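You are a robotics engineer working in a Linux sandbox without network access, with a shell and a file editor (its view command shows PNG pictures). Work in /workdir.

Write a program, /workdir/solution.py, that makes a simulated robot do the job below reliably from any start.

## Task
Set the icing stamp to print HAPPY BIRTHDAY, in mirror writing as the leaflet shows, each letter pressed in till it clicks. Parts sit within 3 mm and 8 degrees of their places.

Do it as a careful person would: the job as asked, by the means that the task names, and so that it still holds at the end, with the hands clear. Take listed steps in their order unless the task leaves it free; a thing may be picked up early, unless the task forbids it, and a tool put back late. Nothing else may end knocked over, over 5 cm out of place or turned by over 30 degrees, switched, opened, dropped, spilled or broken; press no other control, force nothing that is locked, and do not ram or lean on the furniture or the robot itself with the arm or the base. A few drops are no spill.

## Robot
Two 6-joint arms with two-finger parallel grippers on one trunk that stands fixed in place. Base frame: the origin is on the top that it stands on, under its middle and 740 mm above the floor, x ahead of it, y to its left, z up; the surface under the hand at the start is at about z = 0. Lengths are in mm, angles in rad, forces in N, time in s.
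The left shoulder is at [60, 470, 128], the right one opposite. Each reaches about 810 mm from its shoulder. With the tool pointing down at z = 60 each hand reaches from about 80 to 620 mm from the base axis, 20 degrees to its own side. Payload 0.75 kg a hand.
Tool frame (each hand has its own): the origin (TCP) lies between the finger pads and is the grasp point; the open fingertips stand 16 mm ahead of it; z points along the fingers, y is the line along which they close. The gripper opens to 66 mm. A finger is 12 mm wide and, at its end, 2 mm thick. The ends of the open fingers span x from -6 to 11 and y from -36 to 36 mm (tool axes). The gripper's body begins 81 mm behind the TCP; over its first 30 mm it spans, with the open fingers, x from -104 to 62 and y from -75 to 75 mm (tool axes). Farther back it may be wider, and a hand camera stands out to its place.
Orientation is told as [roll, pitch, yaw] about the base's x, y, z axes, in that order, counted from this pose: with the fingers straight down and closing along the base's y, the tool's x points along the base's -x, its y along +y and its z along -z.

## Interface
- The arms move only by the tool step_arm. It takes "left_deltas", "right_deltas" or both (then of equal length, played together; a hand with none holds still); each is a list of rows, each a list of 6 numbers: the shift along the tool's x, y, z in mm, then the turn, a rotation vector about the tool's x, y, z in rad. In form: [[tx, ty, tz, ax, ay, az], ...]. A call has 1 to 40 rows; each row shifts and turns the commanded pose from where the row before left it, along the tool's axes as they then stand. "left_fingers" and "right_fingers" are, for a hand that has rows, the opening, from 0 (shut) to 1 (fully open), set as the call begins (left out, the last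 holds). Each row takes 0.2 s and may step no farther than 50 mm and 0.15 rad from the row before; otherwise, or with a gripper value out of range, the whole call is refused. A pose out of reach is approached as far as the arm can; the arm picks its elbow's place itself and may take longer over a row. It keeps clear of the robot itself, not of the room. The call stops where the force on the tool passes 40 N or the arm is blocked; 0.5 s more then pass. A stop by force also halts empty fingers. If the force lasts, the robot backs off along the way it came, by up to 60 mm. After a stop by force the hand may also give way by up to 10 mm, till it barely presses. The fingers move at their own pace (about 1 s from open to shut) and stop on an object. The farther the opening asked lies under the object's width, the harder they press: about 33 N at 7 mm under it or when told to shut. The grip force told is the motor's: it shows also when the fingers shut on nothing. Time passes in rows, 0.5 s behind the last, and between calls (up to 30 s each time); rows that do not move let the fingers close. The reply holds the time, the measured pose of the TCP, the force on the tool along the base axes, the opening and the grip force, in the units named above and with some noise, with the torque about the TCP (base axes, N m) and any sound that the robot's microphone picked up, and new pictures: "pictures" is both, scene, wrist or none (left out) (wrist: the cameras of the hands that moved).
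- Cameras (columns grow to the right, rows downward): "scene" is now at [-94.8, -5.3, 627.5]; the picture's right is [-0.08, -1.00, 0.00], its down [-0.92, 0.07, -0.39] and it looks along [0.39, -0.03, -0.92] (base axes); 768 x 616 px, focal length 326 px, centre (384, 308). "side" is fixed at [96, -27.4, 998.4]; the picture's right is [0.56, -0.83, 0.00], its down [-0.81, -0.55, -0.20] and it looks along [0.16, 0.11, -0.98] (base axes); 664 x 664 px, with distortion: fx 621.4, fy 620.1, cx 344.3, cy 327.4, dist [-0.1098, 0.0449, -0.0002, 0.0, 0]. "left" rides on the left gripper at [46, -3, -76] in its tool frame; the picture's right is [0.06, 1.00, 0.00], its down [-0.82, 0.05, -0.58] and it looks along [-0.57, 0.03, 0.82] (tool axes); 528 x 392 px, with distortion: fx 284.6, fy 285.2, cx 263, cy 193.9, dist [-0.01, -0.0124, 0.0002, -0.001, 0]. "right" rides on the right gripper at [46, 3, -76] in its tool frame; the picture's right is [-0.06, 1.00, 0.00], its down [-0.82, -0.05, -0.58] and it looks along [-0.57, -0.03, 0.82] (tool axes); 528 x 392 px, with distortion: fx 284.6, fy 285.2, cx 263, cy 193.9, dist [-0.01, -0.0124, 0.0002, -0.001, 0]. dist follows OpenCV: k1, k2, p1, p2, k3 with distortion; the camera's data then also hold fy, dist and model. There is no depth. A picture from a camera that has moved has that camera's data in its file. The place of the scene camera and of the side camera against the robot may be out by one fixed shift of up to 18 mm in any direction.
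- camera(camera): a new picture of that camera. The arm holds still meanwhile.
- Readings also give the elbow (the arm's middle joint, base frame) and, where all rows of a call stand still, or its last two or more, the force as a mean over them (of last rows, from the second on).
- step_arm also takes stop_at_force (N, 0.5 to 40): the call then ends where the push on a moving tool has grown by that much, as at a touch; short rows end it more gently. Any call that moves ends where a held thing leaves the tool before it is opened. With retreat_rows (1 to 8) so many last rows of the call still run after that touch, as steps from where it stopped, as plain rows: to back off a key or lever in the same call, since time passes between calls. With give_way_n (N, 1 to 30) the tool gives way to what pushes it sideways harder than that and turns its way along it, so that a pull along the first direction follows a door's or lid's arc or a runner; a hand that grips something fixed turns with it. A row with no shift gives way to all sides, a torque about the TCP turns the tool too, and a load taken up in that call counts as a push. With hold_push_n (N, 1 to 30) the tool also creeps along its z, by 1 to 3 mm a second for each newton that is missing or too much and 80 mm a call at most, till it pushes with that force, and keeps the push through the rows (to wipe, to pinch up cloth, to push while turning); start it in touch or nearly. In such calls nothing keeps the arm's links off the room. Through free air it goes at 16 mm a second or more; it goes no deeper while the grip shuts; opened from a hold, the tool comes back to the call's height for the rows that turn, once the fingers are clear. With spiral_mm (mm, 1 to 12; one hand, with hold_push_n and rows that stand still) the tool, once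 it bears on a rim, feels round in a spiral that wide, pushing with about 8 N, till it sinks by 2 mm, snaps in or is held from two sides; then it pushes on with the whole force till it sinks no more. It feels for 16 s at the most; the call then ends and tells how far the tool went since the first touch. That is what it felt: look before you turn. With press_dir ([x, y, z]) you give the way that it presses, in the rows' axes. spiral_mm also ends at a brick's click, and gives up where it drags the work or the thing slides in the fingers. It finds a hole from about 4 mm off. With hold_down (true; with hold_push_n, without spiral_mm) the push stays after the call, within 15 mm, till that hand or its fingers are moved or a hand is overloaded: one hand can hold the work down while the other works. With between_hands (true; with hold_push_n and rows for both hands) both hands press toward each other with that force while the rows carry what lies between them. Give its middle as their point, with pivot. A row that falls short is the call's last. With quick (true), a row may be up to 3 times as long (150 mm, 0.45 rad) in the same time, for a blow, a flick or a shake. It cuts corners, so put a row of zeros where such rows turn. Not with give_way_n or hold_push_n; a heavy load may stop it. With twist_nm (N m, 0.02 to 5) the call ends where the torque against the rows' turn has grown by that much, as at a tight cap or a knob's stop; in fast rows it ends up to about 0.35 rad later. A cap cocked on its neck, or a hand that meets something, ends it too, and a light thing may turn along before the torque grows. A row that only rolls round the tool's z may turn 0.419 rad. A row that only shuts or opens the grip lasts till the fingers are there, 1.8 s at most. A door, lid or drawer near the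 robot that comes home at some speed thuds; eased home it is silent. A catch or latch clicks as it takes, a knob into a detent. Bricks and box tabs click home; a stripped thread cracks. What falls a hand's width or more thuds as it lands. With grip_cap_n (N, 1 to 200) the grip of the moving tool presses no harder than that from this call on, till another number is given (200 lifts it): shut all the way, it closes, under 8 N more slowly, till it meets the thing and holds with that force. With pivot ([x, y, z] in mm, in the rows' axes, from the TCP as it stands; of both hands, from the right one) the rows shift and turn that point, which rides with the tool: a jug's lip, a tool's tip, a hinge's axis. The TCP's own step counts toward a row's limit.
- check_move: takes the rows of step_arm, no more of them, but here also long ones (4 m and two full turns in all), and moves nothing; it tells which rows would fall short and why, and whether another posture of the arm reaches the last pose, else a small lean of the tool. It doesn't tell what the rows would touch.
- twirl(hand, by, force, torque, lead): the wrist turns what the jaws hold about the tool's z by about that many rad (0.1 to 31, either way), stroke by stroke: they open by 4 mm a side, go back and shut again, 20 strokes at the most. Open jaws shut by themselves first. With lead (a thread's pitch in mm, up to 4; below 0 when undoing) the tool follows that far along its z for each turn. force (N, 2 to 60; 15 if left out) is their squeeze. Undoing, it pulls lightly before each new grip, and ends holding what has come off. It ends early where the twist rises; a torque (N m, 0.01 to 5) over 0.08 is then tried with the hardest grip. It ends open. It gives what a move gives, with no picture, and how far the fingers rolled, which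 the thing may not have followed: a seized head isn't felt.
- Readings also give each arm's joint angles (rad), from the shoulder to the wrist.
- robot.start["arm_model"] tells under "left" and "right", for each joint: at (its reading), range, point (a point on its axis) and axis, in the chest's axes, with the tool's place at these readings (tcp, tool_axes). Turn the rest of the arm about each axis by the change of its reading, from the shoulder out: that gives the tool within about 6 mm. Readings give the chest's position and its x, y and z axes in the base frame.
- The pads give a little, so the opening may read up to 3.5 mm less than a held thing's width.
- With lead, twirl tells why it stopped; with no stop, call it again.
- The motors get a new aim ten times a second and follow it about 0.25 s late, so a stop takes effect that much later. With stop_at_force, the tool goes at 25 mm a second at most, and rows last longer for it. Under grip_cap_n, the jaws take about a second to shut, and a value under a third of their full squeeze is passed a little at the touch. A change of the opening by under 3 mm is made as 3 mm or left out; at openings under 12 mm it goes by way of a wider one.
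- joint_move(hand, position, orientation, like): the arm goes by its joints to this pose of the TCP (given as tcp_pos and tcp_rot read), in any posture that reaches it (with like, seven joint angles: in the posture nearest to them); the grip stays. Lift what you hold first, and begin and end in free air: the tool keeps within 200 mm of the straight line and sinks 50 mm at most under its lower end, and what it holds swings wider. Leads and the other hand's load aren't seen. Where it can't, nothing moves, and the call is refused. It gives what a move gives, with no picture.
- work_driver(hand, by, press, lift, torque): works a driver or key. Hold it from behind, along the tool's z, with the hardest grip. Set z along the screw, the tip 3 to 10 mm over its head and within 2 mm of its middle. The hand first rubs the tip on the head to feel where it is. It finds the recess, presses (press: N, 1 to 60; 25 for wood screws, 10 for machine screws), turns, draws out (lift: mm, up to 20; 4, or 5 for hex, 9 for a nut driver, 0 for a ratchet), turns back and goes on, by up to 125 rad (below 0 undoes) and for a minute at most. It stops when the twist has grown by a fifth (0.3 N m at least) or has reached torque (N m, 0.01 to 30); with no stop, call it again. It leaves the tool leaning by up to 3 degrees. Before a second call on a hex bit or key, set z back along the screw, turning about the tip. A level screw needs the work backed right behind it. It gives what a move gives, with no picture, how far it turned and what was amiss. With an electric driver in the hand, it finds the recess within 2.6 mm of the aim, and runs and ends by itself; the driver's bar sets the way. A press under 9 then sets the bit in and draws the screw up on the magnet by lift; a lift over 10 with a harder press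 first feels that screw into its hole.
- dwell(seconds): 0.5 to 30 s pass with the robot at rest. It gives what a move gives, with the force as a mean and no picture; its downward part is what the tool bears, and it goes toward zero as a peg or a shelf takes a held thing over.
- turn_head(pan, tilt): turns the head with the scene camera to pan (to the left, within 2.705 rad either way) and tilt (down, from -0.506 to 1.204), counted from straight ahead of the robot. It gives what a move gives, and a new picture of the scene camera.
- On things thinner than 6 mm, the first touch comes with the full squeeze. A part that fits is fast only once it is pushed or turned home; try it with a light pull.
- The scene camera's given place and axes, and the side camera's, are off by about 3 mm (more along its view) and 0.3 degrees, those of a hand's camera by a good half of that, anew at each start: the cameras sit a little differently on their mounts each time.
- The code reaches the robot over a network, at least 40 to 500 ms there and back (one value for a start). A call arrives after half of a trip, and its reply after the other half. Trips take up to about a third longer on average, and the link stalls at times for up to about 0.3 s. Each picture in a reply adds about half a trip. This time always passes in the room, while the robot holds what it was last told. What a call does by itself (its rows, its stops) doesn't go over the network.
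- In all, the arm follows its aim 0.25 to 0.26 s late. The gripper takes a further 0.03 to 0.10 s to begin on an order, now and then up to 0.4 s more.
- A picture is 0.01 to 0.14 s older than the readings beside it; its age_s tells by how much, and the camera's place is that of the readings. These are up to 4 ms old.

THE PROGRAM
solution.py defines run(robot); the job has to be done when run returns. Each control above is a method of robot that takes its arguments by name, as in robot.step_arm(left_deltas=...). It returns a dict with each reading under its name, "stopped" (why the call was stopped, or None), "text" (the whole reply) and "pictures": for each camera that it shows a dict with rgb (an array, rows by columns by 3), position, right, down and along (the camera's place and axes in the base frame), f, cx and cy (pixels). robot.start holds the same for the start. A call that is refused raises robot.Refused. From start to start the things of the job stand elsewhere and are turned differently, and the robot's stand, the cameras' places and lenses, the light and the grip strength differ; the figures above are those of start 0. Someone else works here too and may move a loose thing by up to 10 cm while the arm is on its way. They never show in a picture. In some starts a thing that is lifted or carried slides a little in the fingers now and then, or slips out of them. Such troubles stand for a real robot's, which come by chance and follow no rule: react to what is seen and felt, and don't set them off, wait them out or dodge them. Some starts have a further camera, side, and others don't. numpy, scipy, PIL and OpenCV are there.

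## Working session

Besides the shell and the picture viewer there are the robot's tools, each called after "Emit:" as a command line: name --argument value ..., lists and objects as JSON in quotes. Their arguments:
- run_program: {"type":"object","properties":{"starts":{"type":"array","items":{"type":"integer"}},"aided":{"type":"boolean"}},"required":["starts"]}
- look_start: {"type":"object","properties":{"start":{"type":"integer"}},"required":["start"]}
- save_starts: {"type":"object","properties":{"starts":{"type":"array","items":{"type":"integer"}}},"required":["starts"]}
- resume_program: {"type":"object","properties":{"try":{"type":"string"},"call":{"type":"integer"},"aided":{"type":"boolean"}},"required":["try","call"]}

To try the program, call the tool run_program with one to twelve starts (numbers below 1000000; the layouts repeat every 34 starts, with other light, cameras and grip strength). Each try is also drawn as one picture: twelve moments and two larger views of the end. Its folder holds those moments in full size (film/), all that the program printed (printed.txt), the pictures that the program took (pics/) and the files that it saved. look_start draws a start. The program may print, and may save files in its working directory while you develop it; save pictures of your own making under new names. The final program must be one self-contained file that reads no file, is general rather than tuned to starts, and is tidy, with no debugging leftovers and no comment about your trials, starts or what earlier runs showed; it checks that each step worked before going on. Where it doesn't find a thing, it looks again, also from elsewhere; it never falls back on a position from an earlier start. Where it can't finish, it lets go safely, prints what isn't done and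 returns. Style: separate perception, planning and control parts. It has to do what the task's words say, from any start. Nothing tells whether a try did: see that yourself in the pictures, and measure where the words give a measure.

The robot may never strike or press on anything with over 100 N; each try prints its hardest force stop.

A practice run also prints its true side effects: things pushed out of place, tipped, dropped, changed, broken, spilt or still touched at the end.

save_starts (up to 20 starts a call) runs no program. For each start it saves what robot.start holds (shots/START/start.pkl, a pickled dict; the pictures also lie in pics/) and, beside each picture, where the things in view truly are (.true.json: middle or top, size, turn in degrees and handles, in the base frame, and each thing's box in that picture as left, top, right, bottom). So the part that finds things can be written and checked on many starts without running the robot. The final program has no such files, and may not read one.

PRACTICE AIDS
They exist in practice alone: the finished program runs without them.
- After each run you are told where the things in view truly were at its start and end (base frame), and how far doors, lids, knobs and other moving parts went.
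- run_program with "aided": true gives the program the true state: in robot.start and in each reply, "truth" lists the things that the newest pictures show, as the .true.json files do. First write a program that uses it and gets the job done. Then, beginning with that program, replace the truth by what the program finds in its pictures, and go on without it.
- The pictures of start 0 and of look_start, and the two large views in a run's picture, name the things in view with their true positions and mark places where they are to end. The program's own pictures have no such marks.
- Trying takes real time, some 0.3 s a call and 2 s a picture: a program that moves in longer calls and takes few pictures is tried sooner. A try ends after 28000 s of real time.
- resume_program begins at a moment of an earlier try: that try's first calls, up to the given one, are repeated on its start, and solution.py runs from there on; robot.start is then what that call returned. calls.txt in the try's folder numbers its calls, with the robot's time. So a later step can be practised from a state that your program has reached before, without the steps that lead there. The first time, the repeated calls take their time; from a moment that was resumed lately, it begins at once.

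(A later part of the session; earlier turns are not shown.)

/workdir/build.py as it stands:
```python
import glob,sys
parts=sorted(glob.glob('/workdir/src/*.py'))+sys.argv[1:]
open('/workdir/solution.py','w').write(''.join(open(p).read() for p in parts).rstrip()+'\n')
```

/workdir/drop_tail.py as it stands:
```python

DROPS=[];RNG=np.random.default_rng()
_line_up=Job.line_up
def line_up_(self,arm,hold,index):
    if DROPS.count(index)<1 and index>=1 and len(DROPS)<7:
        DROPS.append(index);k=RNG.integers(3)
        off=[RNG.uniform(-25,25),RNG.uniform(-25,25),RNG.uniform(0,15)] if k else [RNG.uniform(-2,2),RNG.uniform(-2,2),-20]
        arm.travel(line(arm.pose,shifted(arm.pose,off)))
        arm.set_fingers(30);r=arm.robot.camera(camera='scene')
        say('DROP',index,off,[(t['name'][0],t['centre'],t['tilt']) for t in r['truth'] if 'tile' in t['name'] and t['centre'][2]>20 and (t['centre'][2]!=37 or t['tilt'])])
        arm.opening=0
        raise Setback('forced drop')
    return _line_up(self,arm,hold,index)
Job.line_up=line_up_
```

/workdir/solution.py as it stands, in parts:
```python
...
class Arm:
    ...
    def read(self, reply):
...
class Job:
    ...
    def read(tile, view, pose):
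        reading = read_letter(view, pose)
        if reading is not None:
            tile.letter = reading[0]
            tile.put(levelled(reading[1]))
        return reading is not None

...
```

```bash
cd /workdir && cat src/b_percep.py
```

```text
# =============================================================================
# Perception
# =============================================================================
def sample(image, pixels):
    """Bilinear values of an image at an array of pixels; zero outside of it."""
    shape = pixels.shape[:-1]
    grid = pixels.reshape(-1, shape[-1], 2).astype(np.float32)
    values = cv2.remap(image, grid, None, cv2.INTER_LINEAR, borderMode=cv2.BORDER_CONSTANT, borderValue=0)
    return values.reshape(shape + image.shape[2:])


def blur(image, sigma):
    return cv2.GaussianBlur(image, (0, 0), sigma)


def disc(size):
    return cv2.getStructuringElement(cv2.MORPH_ELLIPSE, (size, size))


def ground_grid(xs, ys, z):
    """Points of a level plane; rows follow ys and columns xs."""
    x, y = np.meshgrid(xs, ys)
    return np.stack([x, y, np.full(x.shape, float(z))], -1)


def stated_camera_pose(picture):
    u, _, vt = np.linalg.svd(np.column_stack([picture["right"], picture["down"], picture["along"]]))
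    return frame(u @ vt, picture["position"])


class View:
    """A picture with its lens, the camera's pose and the colour maps made from it."""

    def __init__(self, picture, pose):
        self.picture, self.pose = picture, pose
        self.rgb = blur(np.asarray(picture["rgb"], np.float32), 0.6)
        self.focal = np.array([picture["f"], picture.get("fy", picture["f"])], float)
        self.centre = np.array([picture["cx"], picture["cy"]], float)
        self.dist = np.array(picture.get("dist", [0] * 5), float)

    def project(self, points):
        local = (np.asarray(points) - self.pose[:3, 3]) @ self.pose[:3, :3]
        depth = np.maximum(local[..., 2], 1e-3)
        x, y = local[..., 0] / depth, local[..., 1] / depth
        r2 = np.minimum(x * x + y * y, 2.5)
        k1, k2, p1, p2, k3 = self.dist
        gain = 1 + r2 * (k1 + r2 * (k2 + r2 * k3))
        bent = [x * gain + 2 * p1 * x * y + p2 * (r2 + 2 * x * x), y * gain + 2 * p2 * x * y + p1 * (r2 + 2 * y * y)]
        return np.stack(bent, -1) * self.focal + self.centre

    def rays(self, pixels):
        matrix = np.array([[self.focal[0], 0, self.centre[0]], [0, self.focal[1], self.centre[1]], [0, 0, 1]])
        flat = cv2.undistortPoints(np.asarray(pixels, float).reshape(-1, 1, 2), matrix, self.dist)[:, 0]
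        return unit(np.c_[flat, np.ones(len(flat))] @ self.pose[:3, :3].T)

    def on_level(self, pixels, z):
        rays = self.rays(pixels)
        return self.pose[:3, 3] + rays * ((z - self.pose[2, 3]) / rays[:, 2])[:, None]

    def without(self, *things):
        """This view with some things blacked out, each given by points that span it."""
        view = View(self.picture, self.pose)
        view.white = self.white
        for points in things:
            outline = np.rint(self.project(points).clip(-9000, 9000)).astype(np.int32)
            cv2.fillConvexPoly(view.rgb, cv2.convexHull(outline), (0, 0, 0))
        return view

    def scale_at(self, point):
        """Pixels to the millimetre at a point."""
        return self.focal[0] / max((point - self.pose[:3, 3]) @ self.pose[:3, 2], 1.0)

    def shows(self, points):
        """Which points fall into the picture and are not behind a dark part of the robot."""
        return sample(self.lit, self.project(np.atleast_2d(points))) > 0.5

    @cached_property
    def white(self):
        return float(np.percentile(self.rgb[::4, ::4].max(2), 95))

    @cached_property
    def redness(self):
        return (self.rgb[..., 0] - self.rgb[..., 1]) / (self.rgb[..., 0] + self.rgb[..., 1] + 30)

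    @cached_property
    def lit(self):
        return ((self.rgb.max(2) > 0.36 * self.white) | (self.redness > 0.17)).astype(np.float32)

    @cached_property
    def clear(self):
        return cv2.erode(self.lit, disc(7), borderValue=0)

    @cached_property
    def pink(self):
        return ((self.redness > 0.115) & (self.rgb[..., 2] > 0.92 * self.rgb[..., 1])).astype(np.float32)

    @cached_property
    def tones(self):
        """Brightness and two colour differences, weighted so that equal steps count alike."""
        mix = np.array([[0.33, 0.34, 0.33], [1.1, 0.0, -1.1], [0.4, -0.4, 0.0]], np.float32)
        return cv2.transform(self.rgb, mix) / np.float32(self.white)


# ---- Fitting a model's edges to a picture -----------------------------------
@dataclass
class Edges:
    """Points on a model's edges, with `response(view, pixels)` peaking where a profile crosses such an edge."""
    points: np.ndarray
    tangents: np.ndarray
    response: object

    def kept(self, which):
        return Edges(self.points[which], self.tangents[which], self.response)

    def shifted(self, shift):
        return Edges(self.points + shift, self.tangents, self.response)


@dataclass
class Fit:
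    pose: np.ndarray
    matched: int
    expected: int
    covariance: np.ndarray

    @property
    def share(self):
        return self.matched / max(self.expected, 1)


PROFILE_STEP = 0.5


def slope(profiles):
    return np.gradient(profiles, PROFILE_STEP, axis=1)


def any_step(view, pixels):
    inside = sample(np.ones(view.rgb.shape[:2], np.float32), pixels).min(1, keepdims=True) > 0.99
    return np.linalg.norm(slope(sample(view.tones, pixels)), axis=2) * inside / 0.02


def step_to_bright(view, pixels):
    return slope(sample(view.tones, pixels)[..., 0]) / 0.05


def step_to_rim(view, pixels):
    green = sample(view.rgb, pixels)[..., 1]
    on_plate = sample(view.pink, pixels).min(1, keepdims=True) > 0.5
    return slope(green) / (green.mean(1, keepdims=True) + 10) * on_plate / 0.035


def step_from_pink(view, pixels):
    colours = sample(view.rgb, pixels)
    return -slope(colours @ [1.0, -2.0, 1.0] / (colours.sum(2) + 30)) / 0.025


def edge_pixels(view, pose, edges):
    """Where the edge points fall in the picture, and the normals there (to the right of each tangent)."""
    pixels = view.project(apply(pose, edges.points))
    along = unit(view.project(apply(pose, edges.points + 0.3 * edges.tangents)) - pixels)
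    return pixels, np.c_[-along[:, 1], along[:, 0]]


def snap(view, pose, edges, radius):
    """The nearest strong edge across each model point: its pixel, the normal and a weight."""
    pixels, normals = edge_pixels(view, pose, edges)
    offsets = np.arange(-radius - PROFILE_STEP, radius + 1.5 * PROFILE_STEP, PROFILE_STEP)
    value = edges.response(view, pixels[:, None] + offsets[:, None] * normals[:, None])
    left, middle, right = value[:, :-2], value[:, 1:-1], value[:, 2:]
    peaks = np.where((middle >= left) & (middle > right) & (middle > 0.6), middle, 0)
    merit = peaks / (peaks + 2) * np.exp(-0.5 * (offsets[1:-1] / radius) ** 2)
    best = (np.arange(len(pixels)), merit.argmax(1))
    curve = np.minimum(left[best] - 2 * middle[best] + right[best], -1e-6)
    fine = np.clip(0.5 * (left[best] - right[best]) / curve, -0.5, 0.5)
    found = pixels + (offsets[1:-1][best[1]] + fine * PROFILE_STEP)[:, None] * normals
    return found, normals, peaks[best] / (peaks[best] + 1)


def fit_pose(view, start, model, spread, radii, axes=np.eye(3)):
    """Moves a pose till the edges of `model(pose)` lie on the picture's.

    `spread` is how far the pose may be from `start`: three turns and three shifts along `axes`.
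    """
    both = np.kron(np.eye(2), axes)
    pose, prior = start, both @ np.diag(np.asarray(spread, float) ** -2) @ both.T
    for radius in radii:
        groups = model(pose)
        points = np.vstack([edges.points for edges in groups])
        found, normals, trust = map(np.concatenate, zip(*(snap(view, pose, edges, radius) for edges in groups)))
        for _ in range(3):
            world = apply(pose, points)
            pixels = view.project(world)
            miss = ((found - pixels) * normals).sum(1)
            pull = np.stack([((view.project(world + 0.01 * axis) - pixels) * normals).sum(1) * 100
                             for axis in (X, Y, Z)], 1)
            jacobian = np.c_[np.cross(world - pose[:3, 3], pull), pull]
            weight = trust / (1 + (miss / (0.3 * radius)) ** 2) / 0.4 ** 2
            information = jacobian.T @ (jacobian * weight[:, None]) + prior
            step = np.linalg.solve(information, jacobian.T @ (weight * miss) - prior @ difference(pose, start))
            pose = frame(from_rotvec(step[:3]) @ pose[:3, :3], pose[:3, 3] + step[3:])
    hit = (trust > 0) & (abs(miss) < 0.9)
    return Fit(pose, int(hit.sum()), int((hit | view.shows(world)).sum()), np.linalg.inv(information))


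def line_edges(lines, count, response, inset=0.14):
    lines = np.asarray(lines, float)
    fractions = np.linspace(inset, 1 - inset, count)[None, :, None]
    span = (lines[:, 1] - lines[:, 0])[:, None]
    points = lines[:, :1] + fractions * span
    return Edges(points.reshape(-1, 3), np.repeat(unit(span[:, 0]), count, 0), response)


def best_shift(view, pose, groups, reach):
    """The shift in the picture, up to `reach` pixels, at which the edges respond most, and that response."""
    offsets = np.arange(-reach, reach + 1.0)
    shifts = np.stack(np.meshgrid(offsets, offsets), -1).reshape(-1, 2)
    total, count = np.zeros(len(shifts)), 0
    for edges in groups:
        pixels, normals = edge_pixels(view, pose, edges)
        extent = int(1.42 * reach) + 2
        steps = np.arange(-extent, extent + PROFILE_STEP, PROFILE_STEP)
        value = np.maximum(edges.response(view, pixels[:, None] + steps[:, None] * normals[:, None]), 0)
        index = np.rint((normals @ shifts.T + extent) / PROFILE_STEP).astype(int)
        total += np.take_along_axis(value / (value + 2), index, 1).sum(0)
        count += len(pixels)
    return shifts[total.argmax()], total.max() / count


def slid(view, pose, shift):
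    """A pose moved across the line of sight by a shift in pixels."""
    origin = pose[:3, 3]
    ray = view.rays(view.project(origin) + shift)[0]
    return frame(pose[:3, :3], view.pose[:3, 3] + ray * np.linalg.norm(origin - view.pose[:3, 3]))


# ---- The fingers ------------------------------------------------------------
def find_mount(pictures, stated):
    """The pose of a hand's camera in the tool frame, from its pictures of the open fingers."""
    one = list(zip(FINGER_OUTLINE[:-1], FINGER_OUTLINE[1:]))
    other = [(b * [1, -1, 1], a * [1, -1, 1]) for a, b in one]
    groups = [line_edges(one + other, 10, step_to_bright, 0.2)]
    shifts = []
    for view in (View(picture, stated) for picture in pictures):
        start = slid(view, frame(), best_shift(view, frame(), groups, 14)[0])
        shifts.append(fit_pose(view, start, lambda _: groups, [1e-4] * 3 + [4] * 3, (6, 4, 3, 2)).pose[:3, 3])
    return shifted(stated, -np.median(shifts, 0))


# ---- The stamp --------------------------------------------------------------
ROUND_A_BOX = np.array([[-1, -1], [1, -1], [1, 1], [-1, 1], [-1, -1]])


def stamp_edges(view, stamp, seated):
    """The edges of the plate, the seated tiles and the empty sockets that the camera can see."""
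    eye = apply(inverse(stamp), view.pose[:3, 3])
    groups = [tile_edges(view, stamp @ socket_pose(index), count=4).shifted(socket_pose(index)[:3, 3]) for index in seated]
    for index in set(range(len(SOCKETS))) - set(seated):
        mouth = np.c_[SOCKETS[index] + MOUTH * ROUND_A_BOX, [RIM] * 5]
        groups.append(line_edges(list(zip(mouth, mouth[1:])), 5, step_to_rim))
    for a, b in zip(PLATE_HALF * ROUND_A_BOX, PLATE_HALF * ROUND_A_BOX[1:]):
        z = FLOOR - PLATE_THICKNESS * ((eye[:2] - a) @ (a + b) > 0)
        groups.append(line_edges([[(*a, z), (*b, z)]], int(np.linalg.norm(b - a) / 6), step_from_pink, 0.04))
    covers = [(np.r_[centre - MOUTH - WALL, FLOOR], np.r_[centre + MOUTH + WALL, RIM - 0.1]) for centre in SOCKETS]
    covers += [socket_pose(index)[:3, 3] + np.outer([-1, 1], TILE_HALF - 0.7) for index in seated]
    shown = []
    for edges in groups:
        rays = edges.points - eye
        free = np.min([hits_box(eye, rays, low, high) for low, high in covers], 0) > 1
        shown.append(edges.kept(free & (sample(view.clear, view.project(apply(stamp, edges.points))) > 0.5)))
    return [edges for edges in shown if len(edges.points)]


def stamp_pattern(yaw, seated, eye):
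    """The stamp seen from `eye` and laid into the plane of its rims, at one pixel a millimetre.

    The first image has bright rims round dark mouths; the second is the pink area.
    """
    def paint(image, points, value):
        points = points @ rot_z(yaw).T
        flat = eye + (points - eye) * ((RIM - eye[2]) / (points[:, 2] - eye[2]))[:, None]
        outline = cv2.convexHull(np.rint((flat[:, :2] + 120) * 16).astype(np.int32))
        cv2.fillConvexPoly(image, outline, value, shift=4)

    rims, plate = np.zeros((2, 241, 241), np.float32)
    paint(plate, corners((*(1 - PLATE_HALF), FLOOR), (*(PLATE_HALF - 1), FLOOR)), 1)
    for (margin, value), centre in product(((1.5, 1), (-0.5, -1), (-3.5, 0)), SOCKETS):
        paint(rims, corners((*(centre - MOUTH - margin), RIM), (*(centre + MOUTH + margin), RIM)), value)
    for index in seated:
        tile = apply(socket_pose(index), corners(TILE_HALF * [-1, -1, -0.3], TILE_HALF))
        paint(rims, tile, 0)
        paint(plate, tile, 0)
    return rims, plate


def search_stamp(view, centre, yaws, reach, seated, rises=(0,)):
    """The score (1 is perfect) and the level pose near `centre` at which the stamp's pattern matches best."""
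    span = np.arange(-120.0 - reach, 121.0 + reach)
    patterns = [stamp_pattern(yaw, seated, view.pose[:3, 3] - (*centre, 0)) for yaw in yaws]
    best = (-np.inf, None)
    for rise in rises:
        pixels = view.project(ground_grid(centre[0] + span, centre[1] + span, RIM + rise))
        pink, green = sample(view.pink, pixels), np.log(sample(view.rgb, pixels)[..., 1] + 10)
        core = (cv2.erode(pink, np.ones((3, 3))) > 0.9).astype(np.float32)
        relief = np.clip((green - blur(green * core, 3) / (blur(core, 3) + 1e-3)) / 0.08, -1, 1) * core
        colour = pink - (1 - pink) * sample(view.lit, pixels)
        for yaw, (rims, plate) in zip(yaws, patterns):
            match = cv2.matchTemplate(relief, rims, cv2.TM_CCORR) + 0.6 * cv2.matchTemplate(colour, plate, cv2.TM_CCORR)
            _, peak, _, (column, row) = cv2.minMaxLoc(match / (abs(rims).sum() + 0.6 * plate.sum()))
            if peak > best[0]:
                best = (peak, frame(rot_z(yaw), (centre[0] + column - reach, centre[1] + row - reach, rise)))
    return best


def fit_stamp(view, guess, spread, radii, seated):
    """Fits the stamp's edges, or gives None; the pose turns about the middle of the rims."""
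    groups = [edges.shifted(-RIM * Z) for edges in stamp_edges(view, guess, seated)]
    if not groups:
        return None
    fit = fit_pose(view, guess @ frame(origin=RIM * Z), lambda _: groups, spread, radii)
    fit.pose = fit.pose @ frame(origin=-RIM * Z)
    return fit if fit.matched >= 30 and fit.share > 0.6 else None


def find_stamp(view, seated):
    """The stamp's pose anywhere on the table, or None."""
    xs, ys = np.arange(-60.0, 640.0, 2), np.arange(-300.0, 640.0, 2)
    pink = sample(view.pink, view.project(ground_grid(xs, ys, RIM))) > 0.5
    count, labels, stats, _ = cv2.connectedComponentsWithStats(pink.astype(np.uint8))
    best = (0.35, None)
    for label in range(1, count):
        if not 4000 < 4 * stats[label, cv2.CC_STAT_AREA] < 30000:
            continue
        rows, columns = np.nonzero(labels == label)
        centre, (long, short), angle = cv2.minAreaRect(np.c_[xs[columns], ys[rows]].astype(np.float32))
        yaw = angle * DEG + (np.pi / 2 if long < short else 0)
        yaws = [yaw + half + turn * DEG for half in (0, np.pi) for turn in np.arange(-6, 6.1, 1)]
        best = max(best, search_stamp(view, centre, yaws, 25, seated), key=lambda found: found[0])
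    if best[1] is None:
        return None
    fit = fit_stamp(view, best[1], [0.004, 0.004, 0.02, 5, 5, 1.5], (2, 1.5, 1.5), seated)
    return fit and laid_flat(fit.pose)


def fit_stamp_roughly_seen(view, expected):
    """Fits the empty stamp in a view whose camera may be off by some degrees, or gives None."""
    yaws = heading(expected[:3, 0]) + np.arange(-12, 12.1, 2) * DEG
    guess = search_stamp(view, expected[:2, 3], yaws, 55, [], (-6, 0, 6))[1]
    fit = fit_stamp(view, guess, [0.08] * 3 + [10] * 3, (6, 5, 4, 3, 2), [])
    return fit_stamp(view, fit.pose if fit else guess, [0.08] * 3 + [10] * 3, (4, 3, 2, 1.5), [])


def fit_stamp_nearby(view, expected, seated):
    """The stamp's pose as a hand's camera sees it from close by, or None if it is not where expected."""
    yaws = heading(expected[:3, 0]) + np.arange(-6, 6.1, 2) * DEG
    guess = search_stamp(view, expected[:2, 3], yaws, 110, seated)[1]
    fit = fit_stamp(view, guess, [0.3 * DEG, 0.3 * DEG, 2 * DEG, 3, 3, 2], (5, 4, 3, 2, 1.5), seated)
    return fit.pose if fit and distance(fit.pose, expected) < 14 else None


# ---- The table as a whole ---------------------------------------------------
def leaflet_edges(margin=0.0, count=20):
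    outline = leaflet_corners(margin)
    return line_edges(list(zip(outline, np.roll(outline, -1, 0))), count, step_to_bright, 0.05)


def find_leaflet(view, y_range, rise):
    """The pose of a leaflet at the back of the table, or None; its foot may seem off the table by `rise`."""
    bright = np.log(blur(cv2.morphologyEx(view.rgb[..., 0], cv2.MORPH_CLOSE, disc(5)), 1.2) + 10)
    places = ground_grid(np.arange(330.0, 660, 6), np.arange(*y_range, 6.0), 0).reshape(-1, 1, 3)
    best = (0.3, None)
    for yaw in np.arange(-12, 12.1, 3) * DEG:
        inner, outer = (sample(bright, view.project(places + leaflet_edges(margin, 12).points @ rot_z(yaw).T))
                        for margin in (-8, 8))
        scores = (np.clip((inner - outer) / 0.15, -1, 1) * (np.minimum(inner, outer) > np.log(0.3 * view.white))).mean(1)
        if scores.max() > best[0]:
            best = (scores.max(), frame(rot_z(yaw), places[scores.argmax(), 0]))
    if best[1] is None:
        return None
    fit = fit_pose(view, best[1], lambda _: [leaflet_edges()], [0.005, 0.005, 0.05, 12, 12, rise], (7, 5, 3, 2, 1.5))
    return fit.pose if fit.share > 0.7 else None


def find_tile_spots(view, level):
    """Middles (x, y) of the small white things at a level over the table."""
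    step = 1.5
    xs, ys = np.arange(-30.0, 680.0, step), np.arange(-290.0, 600.0, step)
    pixels = view.project(ground_grid(xs, ys, level))
    colours = np.log(sample(view.rgb, pixels) + 10)
    letters = cv2.morphologyEx(np.maximum(colours[..., 0] - colours[..., 1], 0), cv2.MORPH_TOPHAT, disc(17))
    pale = blur(cv2.morphologyEx(colours.min(2) + 1.8 * np.maximum(letters - 0.03, 0), cv2.MORPH_CLOSE, disc(5)), 2)
    turns = np.linspace(0, 2 * np.pi, 24, endpoint=False)
    ring = np.c_[np.cos(turns), np.sin(turns)] * 22 / step
    peaks = (pale >= cv2.dilate(pale, np.ones((15, 15)))) & (pale > np.log(0.5 * view.white))
    spots = []
    for row, column in zip(*np.nonzero(peaks)):
        around = np.percentile(sample(pale, ring + [column, row]), 80)
        if pale[row, column] - around < 0.07:
            continue
        top, left = max(row - 16, 0), max(column - 16, 0)
        patch = pale[top:row + 17, left:column + 17] > (pale[row, column] + around) / 2
        labels = cv2.connectedComponents(patch.astype(np.uint8))[1]
        rows, columns = np.nonzero(labels == labels[row - top, column - left])
        spot = np.array([xs[0], ys[0]]) + step * np.array([left + columns.mean(), top + rows.mean()])
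        fits = 60 < len(rows) * step ** 2 < 800 and max(np.ptp(rows), np.ptp(columns)) * step < 40
        if fits and all(np.linalg.norm(spot - other) > 14 for other in spots):
            spots.append(spot)
    return spots


# ---- Tiles ------------------------------------------------------------------
RESTING = [0.7 * DEG, 0.7 * DEG, 6 * DEG, 4, 4, 1.5]


def tile_edges(view, pose, half=TILE_HALF, count=7):
    """The edges of a rounded box that the camera can see."""
    eye = apply(inverse(pose), view.pose[:3, 3])
    core = half - TILE_ROUND
    lines = []
    for along, first, second in ((0, 1, 2), (1, 2, 0), (2, 0, 1)):
        for signs in product((-1, 1), repeat=2):
            normals = np.eye(3)[[first, second]] * np.array(signs)[:, None]
            middle = normals.sum(0) * core
            facing = normals @ unit(eye - middle)
            if facing.max() < 0.1:
                continue
            outward = unit(normals.sum(0))
            if facing.min() < 0.1:
                outward = unit(np.cross(eye - middle, np.eye(3)[along]))
                outward *= np.sign(outward @ normals[facing.argmin()])
            reach = np.eye(3)[along] * half
            lines.append([middle + TILE_ROUND * outward + side * reach for side in (-1, 1)])
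    return line_edges(lines, count, any_step)


def hits_box(eye, rays, low, high):
    """Distance along each ray to a box, infinite where it misses."""
    a, b = (low - eye) / (rays + 1e-9), (high - eye) / (rays + 1e-9)
    enter, leave = np.minimum(a, b).max(-1), np.maximum(a, b).min(-1)
    return np.where(enter < leave, enter, np.inf)


def letter_evidence(view, poses):
    """For each pose of one tile, how well the red in the picture agrees with where its letter would show."""
    centre = poses[0][:3, 3]
    span = np.arange(-21, 21.1, 0.5) * view.scale_at(centre)
    pixels = view.project(centre) + np.stack(np.meshgrid(span, span), -1)
    plain = np.median(sample(view.redness, pixels[34:51, 34:51]).clip(None, 0.06))
    red = np.clip((sample(view.redness, pixels).ravel() - plain - 0.03) / 0.1, 0, 1)
    rays = view.rays(pixels)
    scores = []
    for pose in poses:
        eye, local = apply(inverse(pose), view.pose[:3, 3]), rays @ pose[:3, :3]
        body = hits_box(eye, local, -TILE_HALF, TILE_HALF)
        low, high = np.r_[-LETTER_HALF, TILE_HALF[2]], np.r_[LETTER_HALF, TILE_HALF[2] + LETTER_HEIGHT]
        shown = hits_box(eye, local, low, high) < body
        near = hits_box(eye, local, low - [1, 1, 0], high + 1) < body + 1
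        scores.append(0.25 * (red[near].sum() - 0.2 * max(shown.sum() - 4 * red[near].sum(), 0)))
    return np.array(scores)


def likeliest_poses(view, poses, reach, count):
    """Of some poses of a tile, each moved level by up to `reach`, those whose edges the picture bears out best."""
    guesses = []
    for pose in poses:
        pixels = int(np.ceil(reach * view.scale_at(pose[:3, 3])))
        shift, response = best_shift(view, pose, [tile_edges(view, pose, count=5)], pixels)
        guesses.append((response, frame(pose[:3, :3], view.on_level(view.project(pose[:3, 3]) + shift, pose[2, 3])[0])))
    return [pose for _, pose in sorted(guesses, key=lambda guess: -guess[0])[:count]]


def find_resting_tile(view, near):
    """The body of a tile that rests on the table near a spot, or None; the side of its letter is left open."""
    def merit(fit):
        usual = abs(fit.pose[2, 0]) > 0.5 or letter_evidence(view, [fit.pose])[0] > 20
        return tile_contrast(view, fit.pose) + 0.5 * fit.share + 0.1 * usual

    trials = []
    for rest, yaws in ((rot_y(np.pi / 2), np.arange(0, 90, 6)), (np.eye(3), np.arange(0, 180, 6))):
        trials += likeliest_poses(view, [frame(rot_z(yaw) @ rest, (*near, rest_height(rest))) for yaw in yaws * DEG], 17, 2)
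    fits = [fit_tile(view, pose, [DEG, DEG, 0.2, 9, 9, 1.0], 0) for pose in trials]
    return max(filter(None, fits), key=merit, default=None)


def find_fallen_tile(view, near):
    """The body of a tile that has fallen on the stamp near a spot, however it is turned; or None."""
    poses = [frame(rotation, (*near, RIM + 8)) for rotation in Rotation.random(900, 0).as_matrix()]
    fits = [fit_tile(view, pose, [0.3, 0.3, 0.3, 6, 6, 5], 0) for pose in likeliest_poses(view, poses, 10, 20)]
    return max(filter(None, fits), key=lambda fit: tile_contrast(view, fit.pose) + 0.5 * fit.share, default=None)


def tile_contrast(view, pose):
    return best_shift(view, pose, [tile_edges(view, pose)], 0)[1]


def fit_tile(view, guess, spread, reach, axes=np.eye(3)):
    """Fits a tile that shows within `reach` millimetres of where it is expected, or gives None."""
    pixels = int(reach * view.scale_at(guess[:3, 3]))
    start = slid(view, guess, best_shift(view, guess, [tile_edges(view, guess)], pixels)[0])
    fit = fit_pose(view, start, lambda pose: [tile_edges(view, pose)], spread, (3, 2.5, 2, 1.5), axes)
    good = fit.share > 0.6 and fit.matched >= 20 and tile_contrast(view, fit.pose) > 0.3
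    return fit if good else None


def letter_sides(pose):
    """The four poses in which a tile's body looks the same, with the letter on different faces."""
    return [pose @ frame(rot_x(quarter * np.pi / 2)) for quarter in range(4)]


def glyph(letter, xs, ys):
    """A mirrored letter as seen from above."""
    points = ground_grid(-xs, ys, 0)[..., :2]
    gap = np.full(points.shape[:2], np.inf)
    for stroke in FONT[letter]:
        for a, b in zip(np.array(stroke[:-1]), np.array(stroke[1:])):
            part = np.clip((points - a) @ (b - a) / ((b - a) @ (b - a)), 0, 1)
            gap = np.minimum(gap, np.linalg.norm(points - a - part[..., None] * (b - a), axis=2))
    return np.clip((STROKE_RADIUS - gap) / 0.9 + 0.6, 0, 1).astype(np.float32)


def read_letter(view, pose):
    """The letter on a tile's face and the tile's pose with its head toward +y, or None if it is not plain."""
    xs, ys = np.arange(-8.5, 8.6, 0.25), np.arange(-10.5, 10.6, 0.25)
    face = ground_grid(xs, ys, TILE_HALF[2] + LETTER_HEIGHT / 2)
    scores = {}
    for turned in (False, True):
        ink = sample(view.redness, view.project(apply(pose @ HALF_TURN if turned else pose, face)))
        for letter in FONT:
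            if not (turned and letter in REVERSIBLE):
                match = cv2.matchTemplate(ink, glyph(letter, xs[6:-6], ys[6:-6]), cv2.TM_CCOEFF_NORMED)
                scores[letter, turned] = float(match.max())
    first, second = sorted(scores, key=scores.get, reverse=True)[:2]
    if scores[first] < 0.7 or scores[first] - scores[second] < 0.03:
        return None
    return first[0], pose @ HALF_TURN if first[1] else pose


def shows_other_letter(view, pose, letter):
    """Whether a tile plainly bears another letter, or this one upside down."""
    reading = read_letter(view, pose)
    return reading is not None and (reading[0] != letter or reading[1][:3, 1] @ pose[:3, 1] < 0)
```

```bash
cd /workdir && cat src/d_plan.py
```

```text
# =============================================================================
# Planning
# =============================================================================
@dataclass
class Solid:
    """A box, or a cylinder about its z."""
    pose: np.ndarray
    half: tuple
    round: bool = False


def pillar(x, y, radius, height):
    return Solid(frame(origin=(x, y, 0)), (radius, radius, height), True)


def leaflet_solid(pose, margin):
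    """A leaflet with the wedge that it leans on."""
    middle = pose @ frame(rot_y(LEAFLET_LEAN)) @ frame(origin=(65, 0, LEAFLET_LENGTH / 2))
    return Solid(middle, np.array([65, LEAFLET_HALF_WIDTH, LEAFLET_LENGTH / 2]) + margin)


def bench_solids(neighbour, margin):
    """The two walls and the other kit, which keep their places against that kit's leaflet."""
    boxes = [((295, 0), (100, 1500, 1200)), ((0, 1157), (1200, 100, 1200)),
             ((-160, 0), (150, 235, 28)), ((-160, 0), (55, 55, 225))]
    return [leaflet_solid(neighbour, margin),
            *(Solid(frame(origin=neighbour[:3, 3] + [*middle, 0]), np.add(half, margin)) for middle, half in boxes)]


ROBOT_SOLIDS = [pillar(0, 0, 44, 22), Solid(frame(rot_y(-12 * DEG)), (30, 30, 700), True),
                *(pillar(60, y, radius, height) for y in (-470, 470) for radius, height in ((112, 25), (85, 190)))]
# Before the first look, the hands keep out of all space in which something tall may stand.
UNSEEN_SOLIDS = [Solid(frame(origin=(300, 698, 0)), (900, 100, 1200)), Solid(frame(origin=(340, -440, 0)), (100, 100, 225)),
                 *(leaflet_solid(frame(origin=(420, y, 0)), 5) for y in (-440, -100, 220))]


class Room:
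    """What the hand has to keep clear of."""

    def __init__(self, solids):
        self.axes = np.array([solid.pose[:3, :3] for solid in solids])
        self.middles = np.array([solid.pose[:3, 3] for solid in solids])
        self.halves = np.array([solid.half for solid in solids], float)
        self.round = np.array([solid.round for solid in solids])

    def distances(self, points):
        local = abs((points[None] - self.middles[:, None]) @ self.axes)
        local[self.round, :, 0] = np.hypot(local[self.round, :, 0], local[self.round, :, 1])
        local[self.round, :, 1] = 0
        excess = local - self.halves[:, None]
        return (np.linalg.norm(np.maximum(excess, 0), axis=2) + np.minimum(excess.max(2), 0)).min(0)


def hand_at(tip, yaw, tilt=0.0):
    """The tool pose with the fingers' ends at a point, the camera opposite `yaw` and lowered by `tilt`."""
    rotation = rot_z(yaw) @ rot_y(-tilt) @ TOOL_DOWN
    return frame(rotation, np.asarray(tip, float) - rotation @ TIP)


def backed(pose, length):
    """A tool pose drawn back from its work, halfway between straight up and along the fingers."""
    return shifted(pose, length * unit(Z - pose[:3, 2]))


def line(start, end, shift=30.0, turn=0.1):
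    """Evenly spaced poses after `start`, up to `end`."""
    change = difference(end, start)
    count = int(np.ceil(max(np.linalg.norm(change[:3]) / turn, np.linalg.norm(change[3:]) / shift, 1)))
    return [frame(from_rotvec(change[:3] * part) @ start[:3, :3], start[:3, 3] + change[3:] * part)
            for part in np.arange(1, count + 1) / count]


class Planner:
    """Clearances and paths for one arm."""
    FINGER_MARGIN, BODY_MARGIN, LINK_RADIUS, CRANK_RADIUS, LOAD_RADIUS = 3.0, 7.0, 52.0, 62.0, 17.0
    TRAVEL_HEIGHTS = (70.0, 100.0, 150.0, 220.0, 320.0, 45.0)
    TRAVEL_MARGIN = 8.0
    TRAVEL_SLACK = 0.07

    def __init__(self, linkage):
        self.linkage = linkage
        self.parking = hand_at((290, 440, 320), -0.1) if linkage.shoulder[1] > 0 else hand_at((290, -420, 320), 0.2)
        self.shapes = {}

    def link_clearance(self, pose, room, slack=0.0):
        """The room to spare round the arm's links; below zero they are too close or the pose is out of reach."""
        if not self.linkage.reaches(pose, slack):
            return -np.inf
        angles = self.linkage.solve(pose)
        elbow, wrist, _ = self.linkage.chain(angles)
        links = [*np.linspace(elbow, wrist, 6), *apply(pose, np.outer([-130, -165, -230], Z))]
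        gaps = room.distances(np.array([*links, self.linkage.crank(angles)]))
        return float(min(gaps[:-1].min() - self.LINK_RADIUS, gaps[-1] - self.CRANK_RADIUS))

    def clearance(self, pose, opening, room, laden=False, slack=0.0):
        """The room to spare round the whole arm, with the hand and what it holds."""
        spare = self.link_clearance(pose, room, slack)
        if spare == -np.inf:
            return spare
        if round(opening) not in self.shapes:
            self.shapes[round(opening)] = hand_points(round(opening))
        fingers, body = (apply(pose, points) for points in self.shapes[round(opening)])
        gaps = room.distances(np.vstack([fingers, body, apply(pose, TIP)]))
        return float(min(spare, gaps[:len(fingers)].min() - self.FINGER_MARGIN,
                         min(gaps[len(fingers):-1].min(), body[:, 2].min()) - self.BODY_MARGIN,
                         gaps[-1] - self.LOAD_RADIUS if laden else np.inf))

    def raised(self, pose, height):
        return self.linkage.drawn_in(shifted(pose, max(height - apply(pose, TIP)[2], 0) * Z))

    def swing(self, start, end):
        """Poses in which the joints turn evenly while the fingertips keep to an even arc."""
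        first, last = self.linkage.solve(start), self.linkage.solve(end)
        axis = self.linkage.shoulder * [1, 1, 0]
        tips = [apply(pose, TIP) - axis for pose in (start, end)]
        polar = np.array([[heading(tip), np.hypot(*tip[:2]), tip[2]] for tip in tips])
        arc = np.linalg.norm((polar[1] - polar[0]) * [polar[:, 1].max(), 1, 1])
        count = int(np.ceil(max(arc / 28, np.linalg.norm(last - first) / 0.11, 1)))
        path = []
        for part in np.arange(1, count + 1) / count:
            rotation = self.linkage.tool(first + (last - first) * part)[:3, :3]
            azimuth, radius, height = polar[0] + (polar[1] - polar[0]) * part
            tip = axis + [radius * np.cos(azimuth), radius * np.sin(azimuth), height]
            path.append(self.linkage.drawn_in(frame(rotation, tip - rotation @ TIP)))
        return path

    def routes(self, start, goal, opening, room, laden):
        """Clear paths: direct ones, then some by way of the parking pose."""
        yield from islice(self.hops(start, goal, opening, room, laden), 6)
        legs = (self.hops(a, b, opening, room, laden) for a, b in ((start, self.parking), (self.parking, goal)))
        yield from (out + back for out, back in islice(zip(*legs), 4))

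    def hops(self, start, goal, opening, room, laden):
        """Paths that rise, swing over and come down on the goal; the low ones first, the tight ones last."""
        tight = []
        for height in self.TRAVEL_HEIGHTS:
            first, last = self.raised(start, height), self.raised(goal, height)
            rise, descent = line(start, first), line(last, goal)
            if min(self.link_clearance(pose, room, self.TRAVEL_SLACK) for pose in rise[1:] + descent) < -5:
                continue
            for swing in self.swings(first, last):
                spare = self.TRAVEL_MARGIN
                for pose in swing:
                    if spare > -1:
                        spare = min(spare, self.clearance(pose, opening, room, laden, self.TRAVEL_SLACK))
                if spare == self.TRAVEL_MARGIN:
                    yield rise + swing + descent
                elif spare > -1:
                    tight.append((spare, rise + swing + descent))
        yield from (path for _, path in sorted(tight, key=lambda option: -option[0]))

    def swings(self, start, end):
        """The direct swing, then some in which the hand turns upright at an easy reach."""
        yield self.swing(start, end)
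        ends = np.array([self.linkage.solve(start), self.linkage.solve(end)])
        height = max(apply(start, TIP)[2], apply(end, TIP)[2])
        inward = -np.sign(self.linkage.shoulder[1])
        for azimuth in (inward * np.clip(inward * ends[:, 0].mean(), 0.35, 1.1), inward * 0.8):
            tip = self.linkage.shoulder * [1, 1, 0] + rot_z(azimuth) @ [330, 0, height]
            stops = [start, *(hand_at(tip, azimuth - np.clip(roll, -2.8, 2.8)) for roll in ends[:, 5]), end]
            yield [pose for a, b in zip(stops, stops[1:]) for pose in self.swing(a, b)]


@dataclass(eq=False)
class Tile:
    """What is known of a loose tile: first its spot, after a close look its pose, then its letter.

    `level` is the height of what it lies on: the table, or the stamp if it has fallen there.
    """
    spot: np.ndarray
    level: float = 0.0
    pose: np.ndarray = None
    letter: str = None
    viewpoints: list = field(default_factory=list)
    moves: int = 0
    setbacks: int = 0

    def forget(self):
        self.pose = self.letter = None

    def put(self, pose):
        self.pose, self.spot = pose, pose[:2, 3].copy()

    def in_turn(self, options):
        """Options, starting further down the list the more often this tile has given trouble."""
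        first = self.setbacks // 2 % max(len(options), 1)
        return options[first:] + options[:first]

    @property
    def solid(self):
        if self.pose is None:
            return pillar(*self.spot, 18, self.level + 23)
        return Solid(self.pose @ frame(origin=LETTER_HEIGHT / 2 * Z), TILE_HALF + 1 + LETTER_HEIGHT / 2 * Z)


@dataclass
class Workplace:
    """What is known of the table; `doubt` is how far the furniture may be from where it is thought."""
    stamp: np.ndarray = None
    leaflet: np.ndarray = None
    neighbour: np.ndarray = None
    doubt: float = 20.0
    tiles: list = field(default_factory=list)
    seated: list = field(default_factory=list)
    blanks: list = field(default_factory=list)

    def furniture(self):
        if self.neighbour is None:
            return ROBOT_SOLIDS + UNSEEN_SOLIDS
        return [*ROBOT_SOLIDS, leaflet_solid(self.leaflet, self.doubt), *bench_solids(self.neighbour, self.doubt)]

    def room(self, without=None):
        solids = self.furniture() + [tile.solid for tile in self.tiles if tile is not without]
        if self.stamp is not None:
            solids.append(Solid(self.stamp, (*STAMP_HALF, RIM)))
            solids += [Solid(self.stamp @ socket_pose(index), TILE_HALF + LETTER_HEIGHT * Z) for index in self.seated]
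        return Room(solids)

    def without_seated(self, view):
        return view.without(*(apply(self.stamp @ socket_pose(index), corners(*tile_box(3))) for index in self.seated))

    def note_tiles(self, view, close=False):
        """Adds the white spots that are no part of something known; in a close view they must look like tiles."""
        view, furniture = self.without_seated(view), Room(self.furniture())
        for spot in find_tile_spots(view, RIM + 12):
            if (abs(apply(inverse(self.stamp), (*spot, 0))[:2]) < PLATE_HALF).all() and self.is_new(spot):
                self.tiles.append(Tile(spot, RIM))
        known = [apply(self.stamp, corners((*-STAMP_HALF, 0), (*STAMP_HALF, RIM)))]
        known += [apply(pose, leaflet_corners(4)) for pose in (self.leaflet, self.neighbour)]
        for spot in find_tile_spots(view.without(*known), 14):
            point = np.r_[spot, 14.0]
            way = unit(view.pose[:3, 3] - point)
            gaps = furniture.distances(point + way * np.arange(0, 200, 4.0)[:, None])
            in_the_open = way[2] > 0.55 and gaps[0] > 7 and gaps.min() > -6
            if in_the_open and self.is_new(spot) and (not close or find_resting_tile(view, spot)):
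                self.tiles.append(Tile(spot))

    def is_new(self, spot):
        return all(np.linalg.norm(spot - other) > 16 for other in self.blanks + [tile.spot for tile in self.tiles])

    def twin_of(self, tile):
        """Another entry for the same tile, if there is one."""
        return next((other for other in self.tiles if other is not tile and np.linalg.norm(other.spot - tile.spot) < 13), None)

    def candidate(self, letter):
        """The tile to work on for a letter: one that bears it, or else the handiest of those not yet read."""
        def rank(tile):
            way = np.linalg.norm(tile.spot - self.stamp[:2, 3])
            return tile.setbacks // 3, -tile.level, not tile.letter, tile.pose is None, way

        return min((tile for tile in self.tiles if tile.letter in (letter, None) and tile.setbacks < 9), key=rank, default=None)


@dataclass
class Grip:
    """A way to take a tile: the arm, the tool's pose in the tile's frame and the opening beforehand."""
    side: str
    hold: np.ndarray
    opening: float
    spare: float

    @property
    def is_square(self):
        return abs(self.hold[:3, 1]).max() > 0.99

    def fits(self, width):
        """Whether fingers shut to this width hold the tile; in a skew hold it may swing square."""
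        expected = grip_width(self.hold)
        return (expected if self.is_square else 2 * TILE_HALF.min()) - 3.5 < width < expected + 1.5


@dataclass
class Move:
    """A grip, and the pose in which the tile is let go."""
    grip: Grip
    place: np.ndarray


def grip_width(hold):
    return 2 * float(abs(hold[:3, 1]) @ (TILE_HALF + LETTER_HEIGHT / 2 * Z))


def hold_toward(pose, toward, tilt, rise=0.0):
    return inverse(pose) @ hand_at(pose[:3, 3] + rise * Z, heading(toward), tilt)


def level_axes(pose):
    return [sign * axis for axis in pose[:3, :3].T if abs(axis[2]) < 0.5 for sign in (1, -1)]


class Tactics:
    """Chooses where to look from, how to take a tile and where to put it.

    A lying tile is taken with the hand leaning over its letter and set down with the hand leaning
    the other way, which stands it up. Where there is no room for that, it is first put elsewhere.
    `can_reach(side, pose, room, play)` has the last word on each pose at which a tile is taken or left.
    """
    HOVER = 30.0
    TAKE_TILT, LEAVE_TILT = 45 * DEG, -37 * DEG
    SETTING_RISE = 2.5
    AMPLE = 6.0

    def __init__(self, planners, workplace, can_reach):
        self.planners, self.workplace, self.can_reach = planners, workplace, can_reach

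    # ---- Looking
    def stamp_viewpoints(self, side, count):
        """Poses from which the stamp is seen, as unlike as can be, the most upright one first."""
        planner, room = self.planners[side], self.workplace.room()
        centre = apply(self.workplace.stamp, RIM * Z)
        azimuth = heading(centre - planner.linkage.shoulder)
        poses = []
        leans = [np.zeros(3)] + [rot_z(azimuth + way * DEG) @ Y * -angle * DEG
                                 for way in (0, 40, -40, 90, -90, 180) for angle in (25, 42)]
        for lean, yaw in product(leans, np.arange(-150, 151, 50) * DEG):
            rotation = from_rotvec(lean) @ rot_z(azimuth + yaw) @ TOOL_DOWN
            if (rotation @ [-0.33, 0, 0.94])[2] > -0.68:
                continue
            options = (frame(rotation, centre - rotation @ [20 - 0.33 * far, 0, far]) for far in (100, 140, 190, 250, 320))
            poses += islice((pose for pose in options if apply(pose, TIP)[2] > 90
                             and planner.clearance(pose, FULL_OPENING, room) > 30), 1)
        if not poses:
            return []
        angles = np.array([planner.linkage.solve(pose) for pose in poses])
        chosen = [int(np.argmin([distance(pose, self.workplace.stamp) / 100 + 3 * pose[2, 2] for pose in poses]))]
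        while len(chosen) < min(count, len(poses)):
            unlike = np.linalg.norm((angles[:, None] - angles[chosen]) * [3, 3, 3, 2, 2, 0.7], axis=2).min(1)
            chosen.append(int(unlike.argmax()))
        return [poses[index] for index in chosen[:1] + sorted(chosen[1:], key=lambda index: angles[index, 5])]

    def viewpoints(self, spot, level, used=(), away=58.0):
        """Arms and poses for a look down on a spot, first from sides unlike the `used` poses'."""
        room, options = self.workplace.room(), []
        for side, planner in self.planners.items():
            azimuth = heading(spot - planner.linkage.shoulder[:2])
            for yaw, tilt in product(np.arange(-135, 136, 45) * DEG, np.array([0, -15, -30, -42, 15, 30]) * DEG):
                pose = backed(hand_at((*spot, level + 12), azimuth + yaw, tilt), away)
                alike = max([pose[:3, 0] @ other[:3, 0] + 1 for other in used], default=0)
                options.append((abs(tilt + 8 * DEG) + 0.05 * abs(yaw) + 0.7 * alike + 0.6 * (side == "right"), side, pose))
        for _, side, pose in sorted(options, key=lambda option: option[0]):
            if self.planners[side].clearance(pose, USUAL_OPENING, room) > Planner.TRAVEL_MARGIN:
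                yield side, pose

    def sweep(self):
        """Spots over which the hands' cameras see round the stamp and then over the whole table."""
        round_stamp = apply(self.workplace.stamp, [[0, 70, 0], [0, -70, 0], [125, 0, 0], [-125, 0, 0]])
        back = self.workplace.leaflet[0, 3]
        table = [(x, y) for y in (-130, 70, 280, 490) for x in (100, 230, back - 150, back - 40, back + 60)]
        return np.vstack([round_stamp[:, :2], table])

    # ---- Gripping
    def spare(self, side, tool, opening, room):
        """The room to spare at a tool pose and over it; little is left where the arm cannot rise to travel."""
        planner, hover = self.planners[side], backed(tool, self.HOVER)
        spare = planner.clearance(tool, opening, room)
        if spare < 0:
            return spare
        aloft = planner.link_clearance(planner.raised(hover, planner.TRAVEL_HEIGHTS[0]), room, planner.TRAVEL_SLACK)
        return min(spare, planner.clearance(hover, opening, room), max(aloft, 0.5))

    def grips(self, side, pose, holds, room):
        """Those of the holds, each given with a cost, for which there is room; the best first."""
        options = []
        for hold, cost in holds:
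            for gap, extra in ((14, 0), (9, 2)):
                opening = grip_width(hold) + gap
                spare = self.spare(side, pose @ hold, opening, room)
                if spare > 0:
                    options.append((cost + extra - min(spare, self.AMPLE), Grip(side, hold, opening, spare - extra)))
                if spare > self.AMPLE or spare == -np.inf:
                    break
        return [grip for _, grip in sorted(options, key=lambda option: option[0])]

    def turning_holds(self, pose):
        """Holds from which a quarter turn brings the letter nearer to the top."""
        sides = level_axes(pose) if pose[2, 2] < -0.8 else [] if is_upright(pose) else [-pose[:3, 2]]
        return [(hold_toward(pose, toward, self.TAKE_TILT), 0) for toward in sides]

    def shifting_holds(self, pose):
        holds = [(hold_toward(pose, toward, tilt * DEG), abs(tilt) / 20)
                 for toward in level_axes(pose) for tilt in (0, 12, -12, 24, -24, 36, -36, 45)]
        return [(hold, cost + 2 * abs(hold[2, 1])) for hold, cost in holds]

    def skew_holds(self, pose):
        """Holds across a tile's corners, good only for getting it out of a tight place."""
        return [(hold_toward(pose, rot_z(skew * DEG) @ toward, tilt * DEG), abs(tilt) / 20 + abs(skew) / 8)
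                for toward in level_axes(pose) for skew in (15, -15, 30, -30, 45) for tilt in (0, 15, -15, 30, -30, 45, -45)]

    def setting_holds(self, index):
        """Holds on an upright tile with which the left hand fits over a socket."""
        room, holds = self.workplace.room(), []
        for toward, tilt in product((X, -X), (0, 12, -12, 24, -24)):
            hold = hold_toward(frame(), toward, tilt * DEG, self.SETTING_RISE + abs(tilt) / 20)
            tool = self.workplace.stamp @ socket_pose(index, 12) @ hold
            spare = self.spare("left", tool, grip_width(hold) + 10, room)
            if spare > 0:
                holds.append((hold, abs(tilt) / 3 + (toward[0] < 0) - min(spare, self.AMPLE)))
        return holds

    def setting_grip(self, tile, index):
        """The grip with which a tile goes straight into its socket, or None."""
        if not is_upright(tile.pose):
            return None
        holds, room = self.setting_holds(index), self.workplace.room(tile)
        seat = self.workplace.stamp @ socket_pose(index)
        for pose in [tile.pose, tile.pose @ HALF_TURN][:1 + (tile.letter in REVERSIBLE)]:
            for grip in tile.in_turn(self.grips("left", pose, holds, room)):
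                if all(self.can_reach("left", end @ grip.hold, room, 4) for end in (pose, seat)):
                    tile.put(pose)
                    return grip
        return None

    # ---- Putting down
    def free_spots(self, tile, room):
        """Spots in easy reach of the left arm with room round them; near the tile, unless it has been moved often."""
        spots = ground_grid(np.arange(100.0, 520, 18), np.arange(-90.0, 410, 18), 10).reshape(-1, 3)
        reach = np.linalg.norm((spots - self.planners["left"].linkage.shoulder)[:, :2], axis=1)
        gaps, ways = room.distances(spots), np.linalg.norm(spots[:, :2] - tile.spot, axis=1)
        from_mast = np.linalg.norm(spots, axis=1)
        cost = (abs(ways - 30 * np.clip(tile.moves - 1, 0, 5)) + 2 * np.maximum(abs(reach - 400) - 90, 0)
                + np.maximum(220 - from_mast, 0) - 3 * gaps.clip(0, 55))
        free = (gaps > 32) & (reach > 240) & (reach < 570) & (from_mast > 140)
        return [spots[index, :2] for index in np.argsort(cost) if free[index]]

    def prospect(self, pose, room, index):
        """The grip with which the left hand will take a tile next, or None; an unread tile may face either way."""
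        if not is_upright(pose):
            choices = [self.turning_holds(pose)]
        elif index is not None:
            choices = [self.setting_holds(index)]
        else:
            choices = [[(hold_toward(frame(), toward, 0), 0)] for toward in (X, -X)]
        best = [max(self.grips("left", pose, holds, room), key=lambda grip: grip.spare, default=None) for holds in choices]
        return min(best, key=lambda grip: grip.spare) if all(best) else None

    def placing(self, tile, grip, turn, index):
        """A move that puts a gripped tile where it is handy, after the hand's tilt has changed by `turn`."""
        room = self.workplace.room(tile)
        tool = tile.pose @ grip.hold
        rotation = from_rotvec(-turn * tool[:3, 1]) @ tile.pose[:3, :3]
        height = abs(rotation[2]) @ TILE_HALF + LETTER_HEIGHT * (rotation[2, 2] < -0.8) + (5.0 if tile.level else 0.7)
        shoulder = self.planners[grip.side].linkage.shoulder[:2]
        spots = [spot for spot in self.free_spots(tile, room) if np.linalg.norm(spot - shoulder) < 690]
        most, best = 0, None
        for (count, spot), yaw in product(enumerate(spots), (0, 30, -30, 60, -60, 90, -90, 120, -120, 150, -150, 180)):
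            if most > self.AMPLE + 2 - count / 10 and best:
                break
            place = frame(rot_z(yaw * DEG) @ rotation, (*spot, height))
            spare = self.spare(grip.side, place @ grip.hold, grip.opening, room)
            onward = self.prospect(levelled(place), room, index) if spare > most else None
            if (onward and onward.spare > most and self.can_reach(grip.side, place @ grip.hold, room, 7)
                    and self.can_reach("left", levelled(place) @ onward.hold, room, 7)):
                most, best = min(spare, onward.spare), Move(grip, place)
        return best

    def move(self, tile, index=None):
        """The next move that brings a tile nearer to standing ready for its socket (if known), or None."""
        room = self.workplace.room(tile)
        turning = ([] if tile.level else self.turning_holds(tile.pose), self.LEAVE_TILT - self.TAKE_TILT)
        shifting, skew = (self.shifting_holds(tile.pose), 0.0), (self.skew_holds(tile.pose), 0.0)
        ways = tile.in_turn([*product(self.planners, (turning, shifting)), *product(self.planners, [skew])])
        for roomy, (side, (holds, turn)) in product((True, False), ways):
            grips = [grip for grip in self.grips(side, tile.pose, holds, room) if (grip.spare > 2) == roomy]
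            reachable = (grip for grip in tile.in_turn(grips) if self.can_reach(side, tile.pose @ grip.hold, room, 4))
            for grip in islice(reachable, 3):
                move = self.placing(tile, grip, turn, index)
                if move is not None:
                    return move
        return None
```

```bash
cd /workdir && python build.py dev_tail.py drop_tail.py && python -c "import ast;ast.parse(open('solution.py').read())" && ls runs | tail -3
```

```text
018_start55
018_start57
018_start58
```

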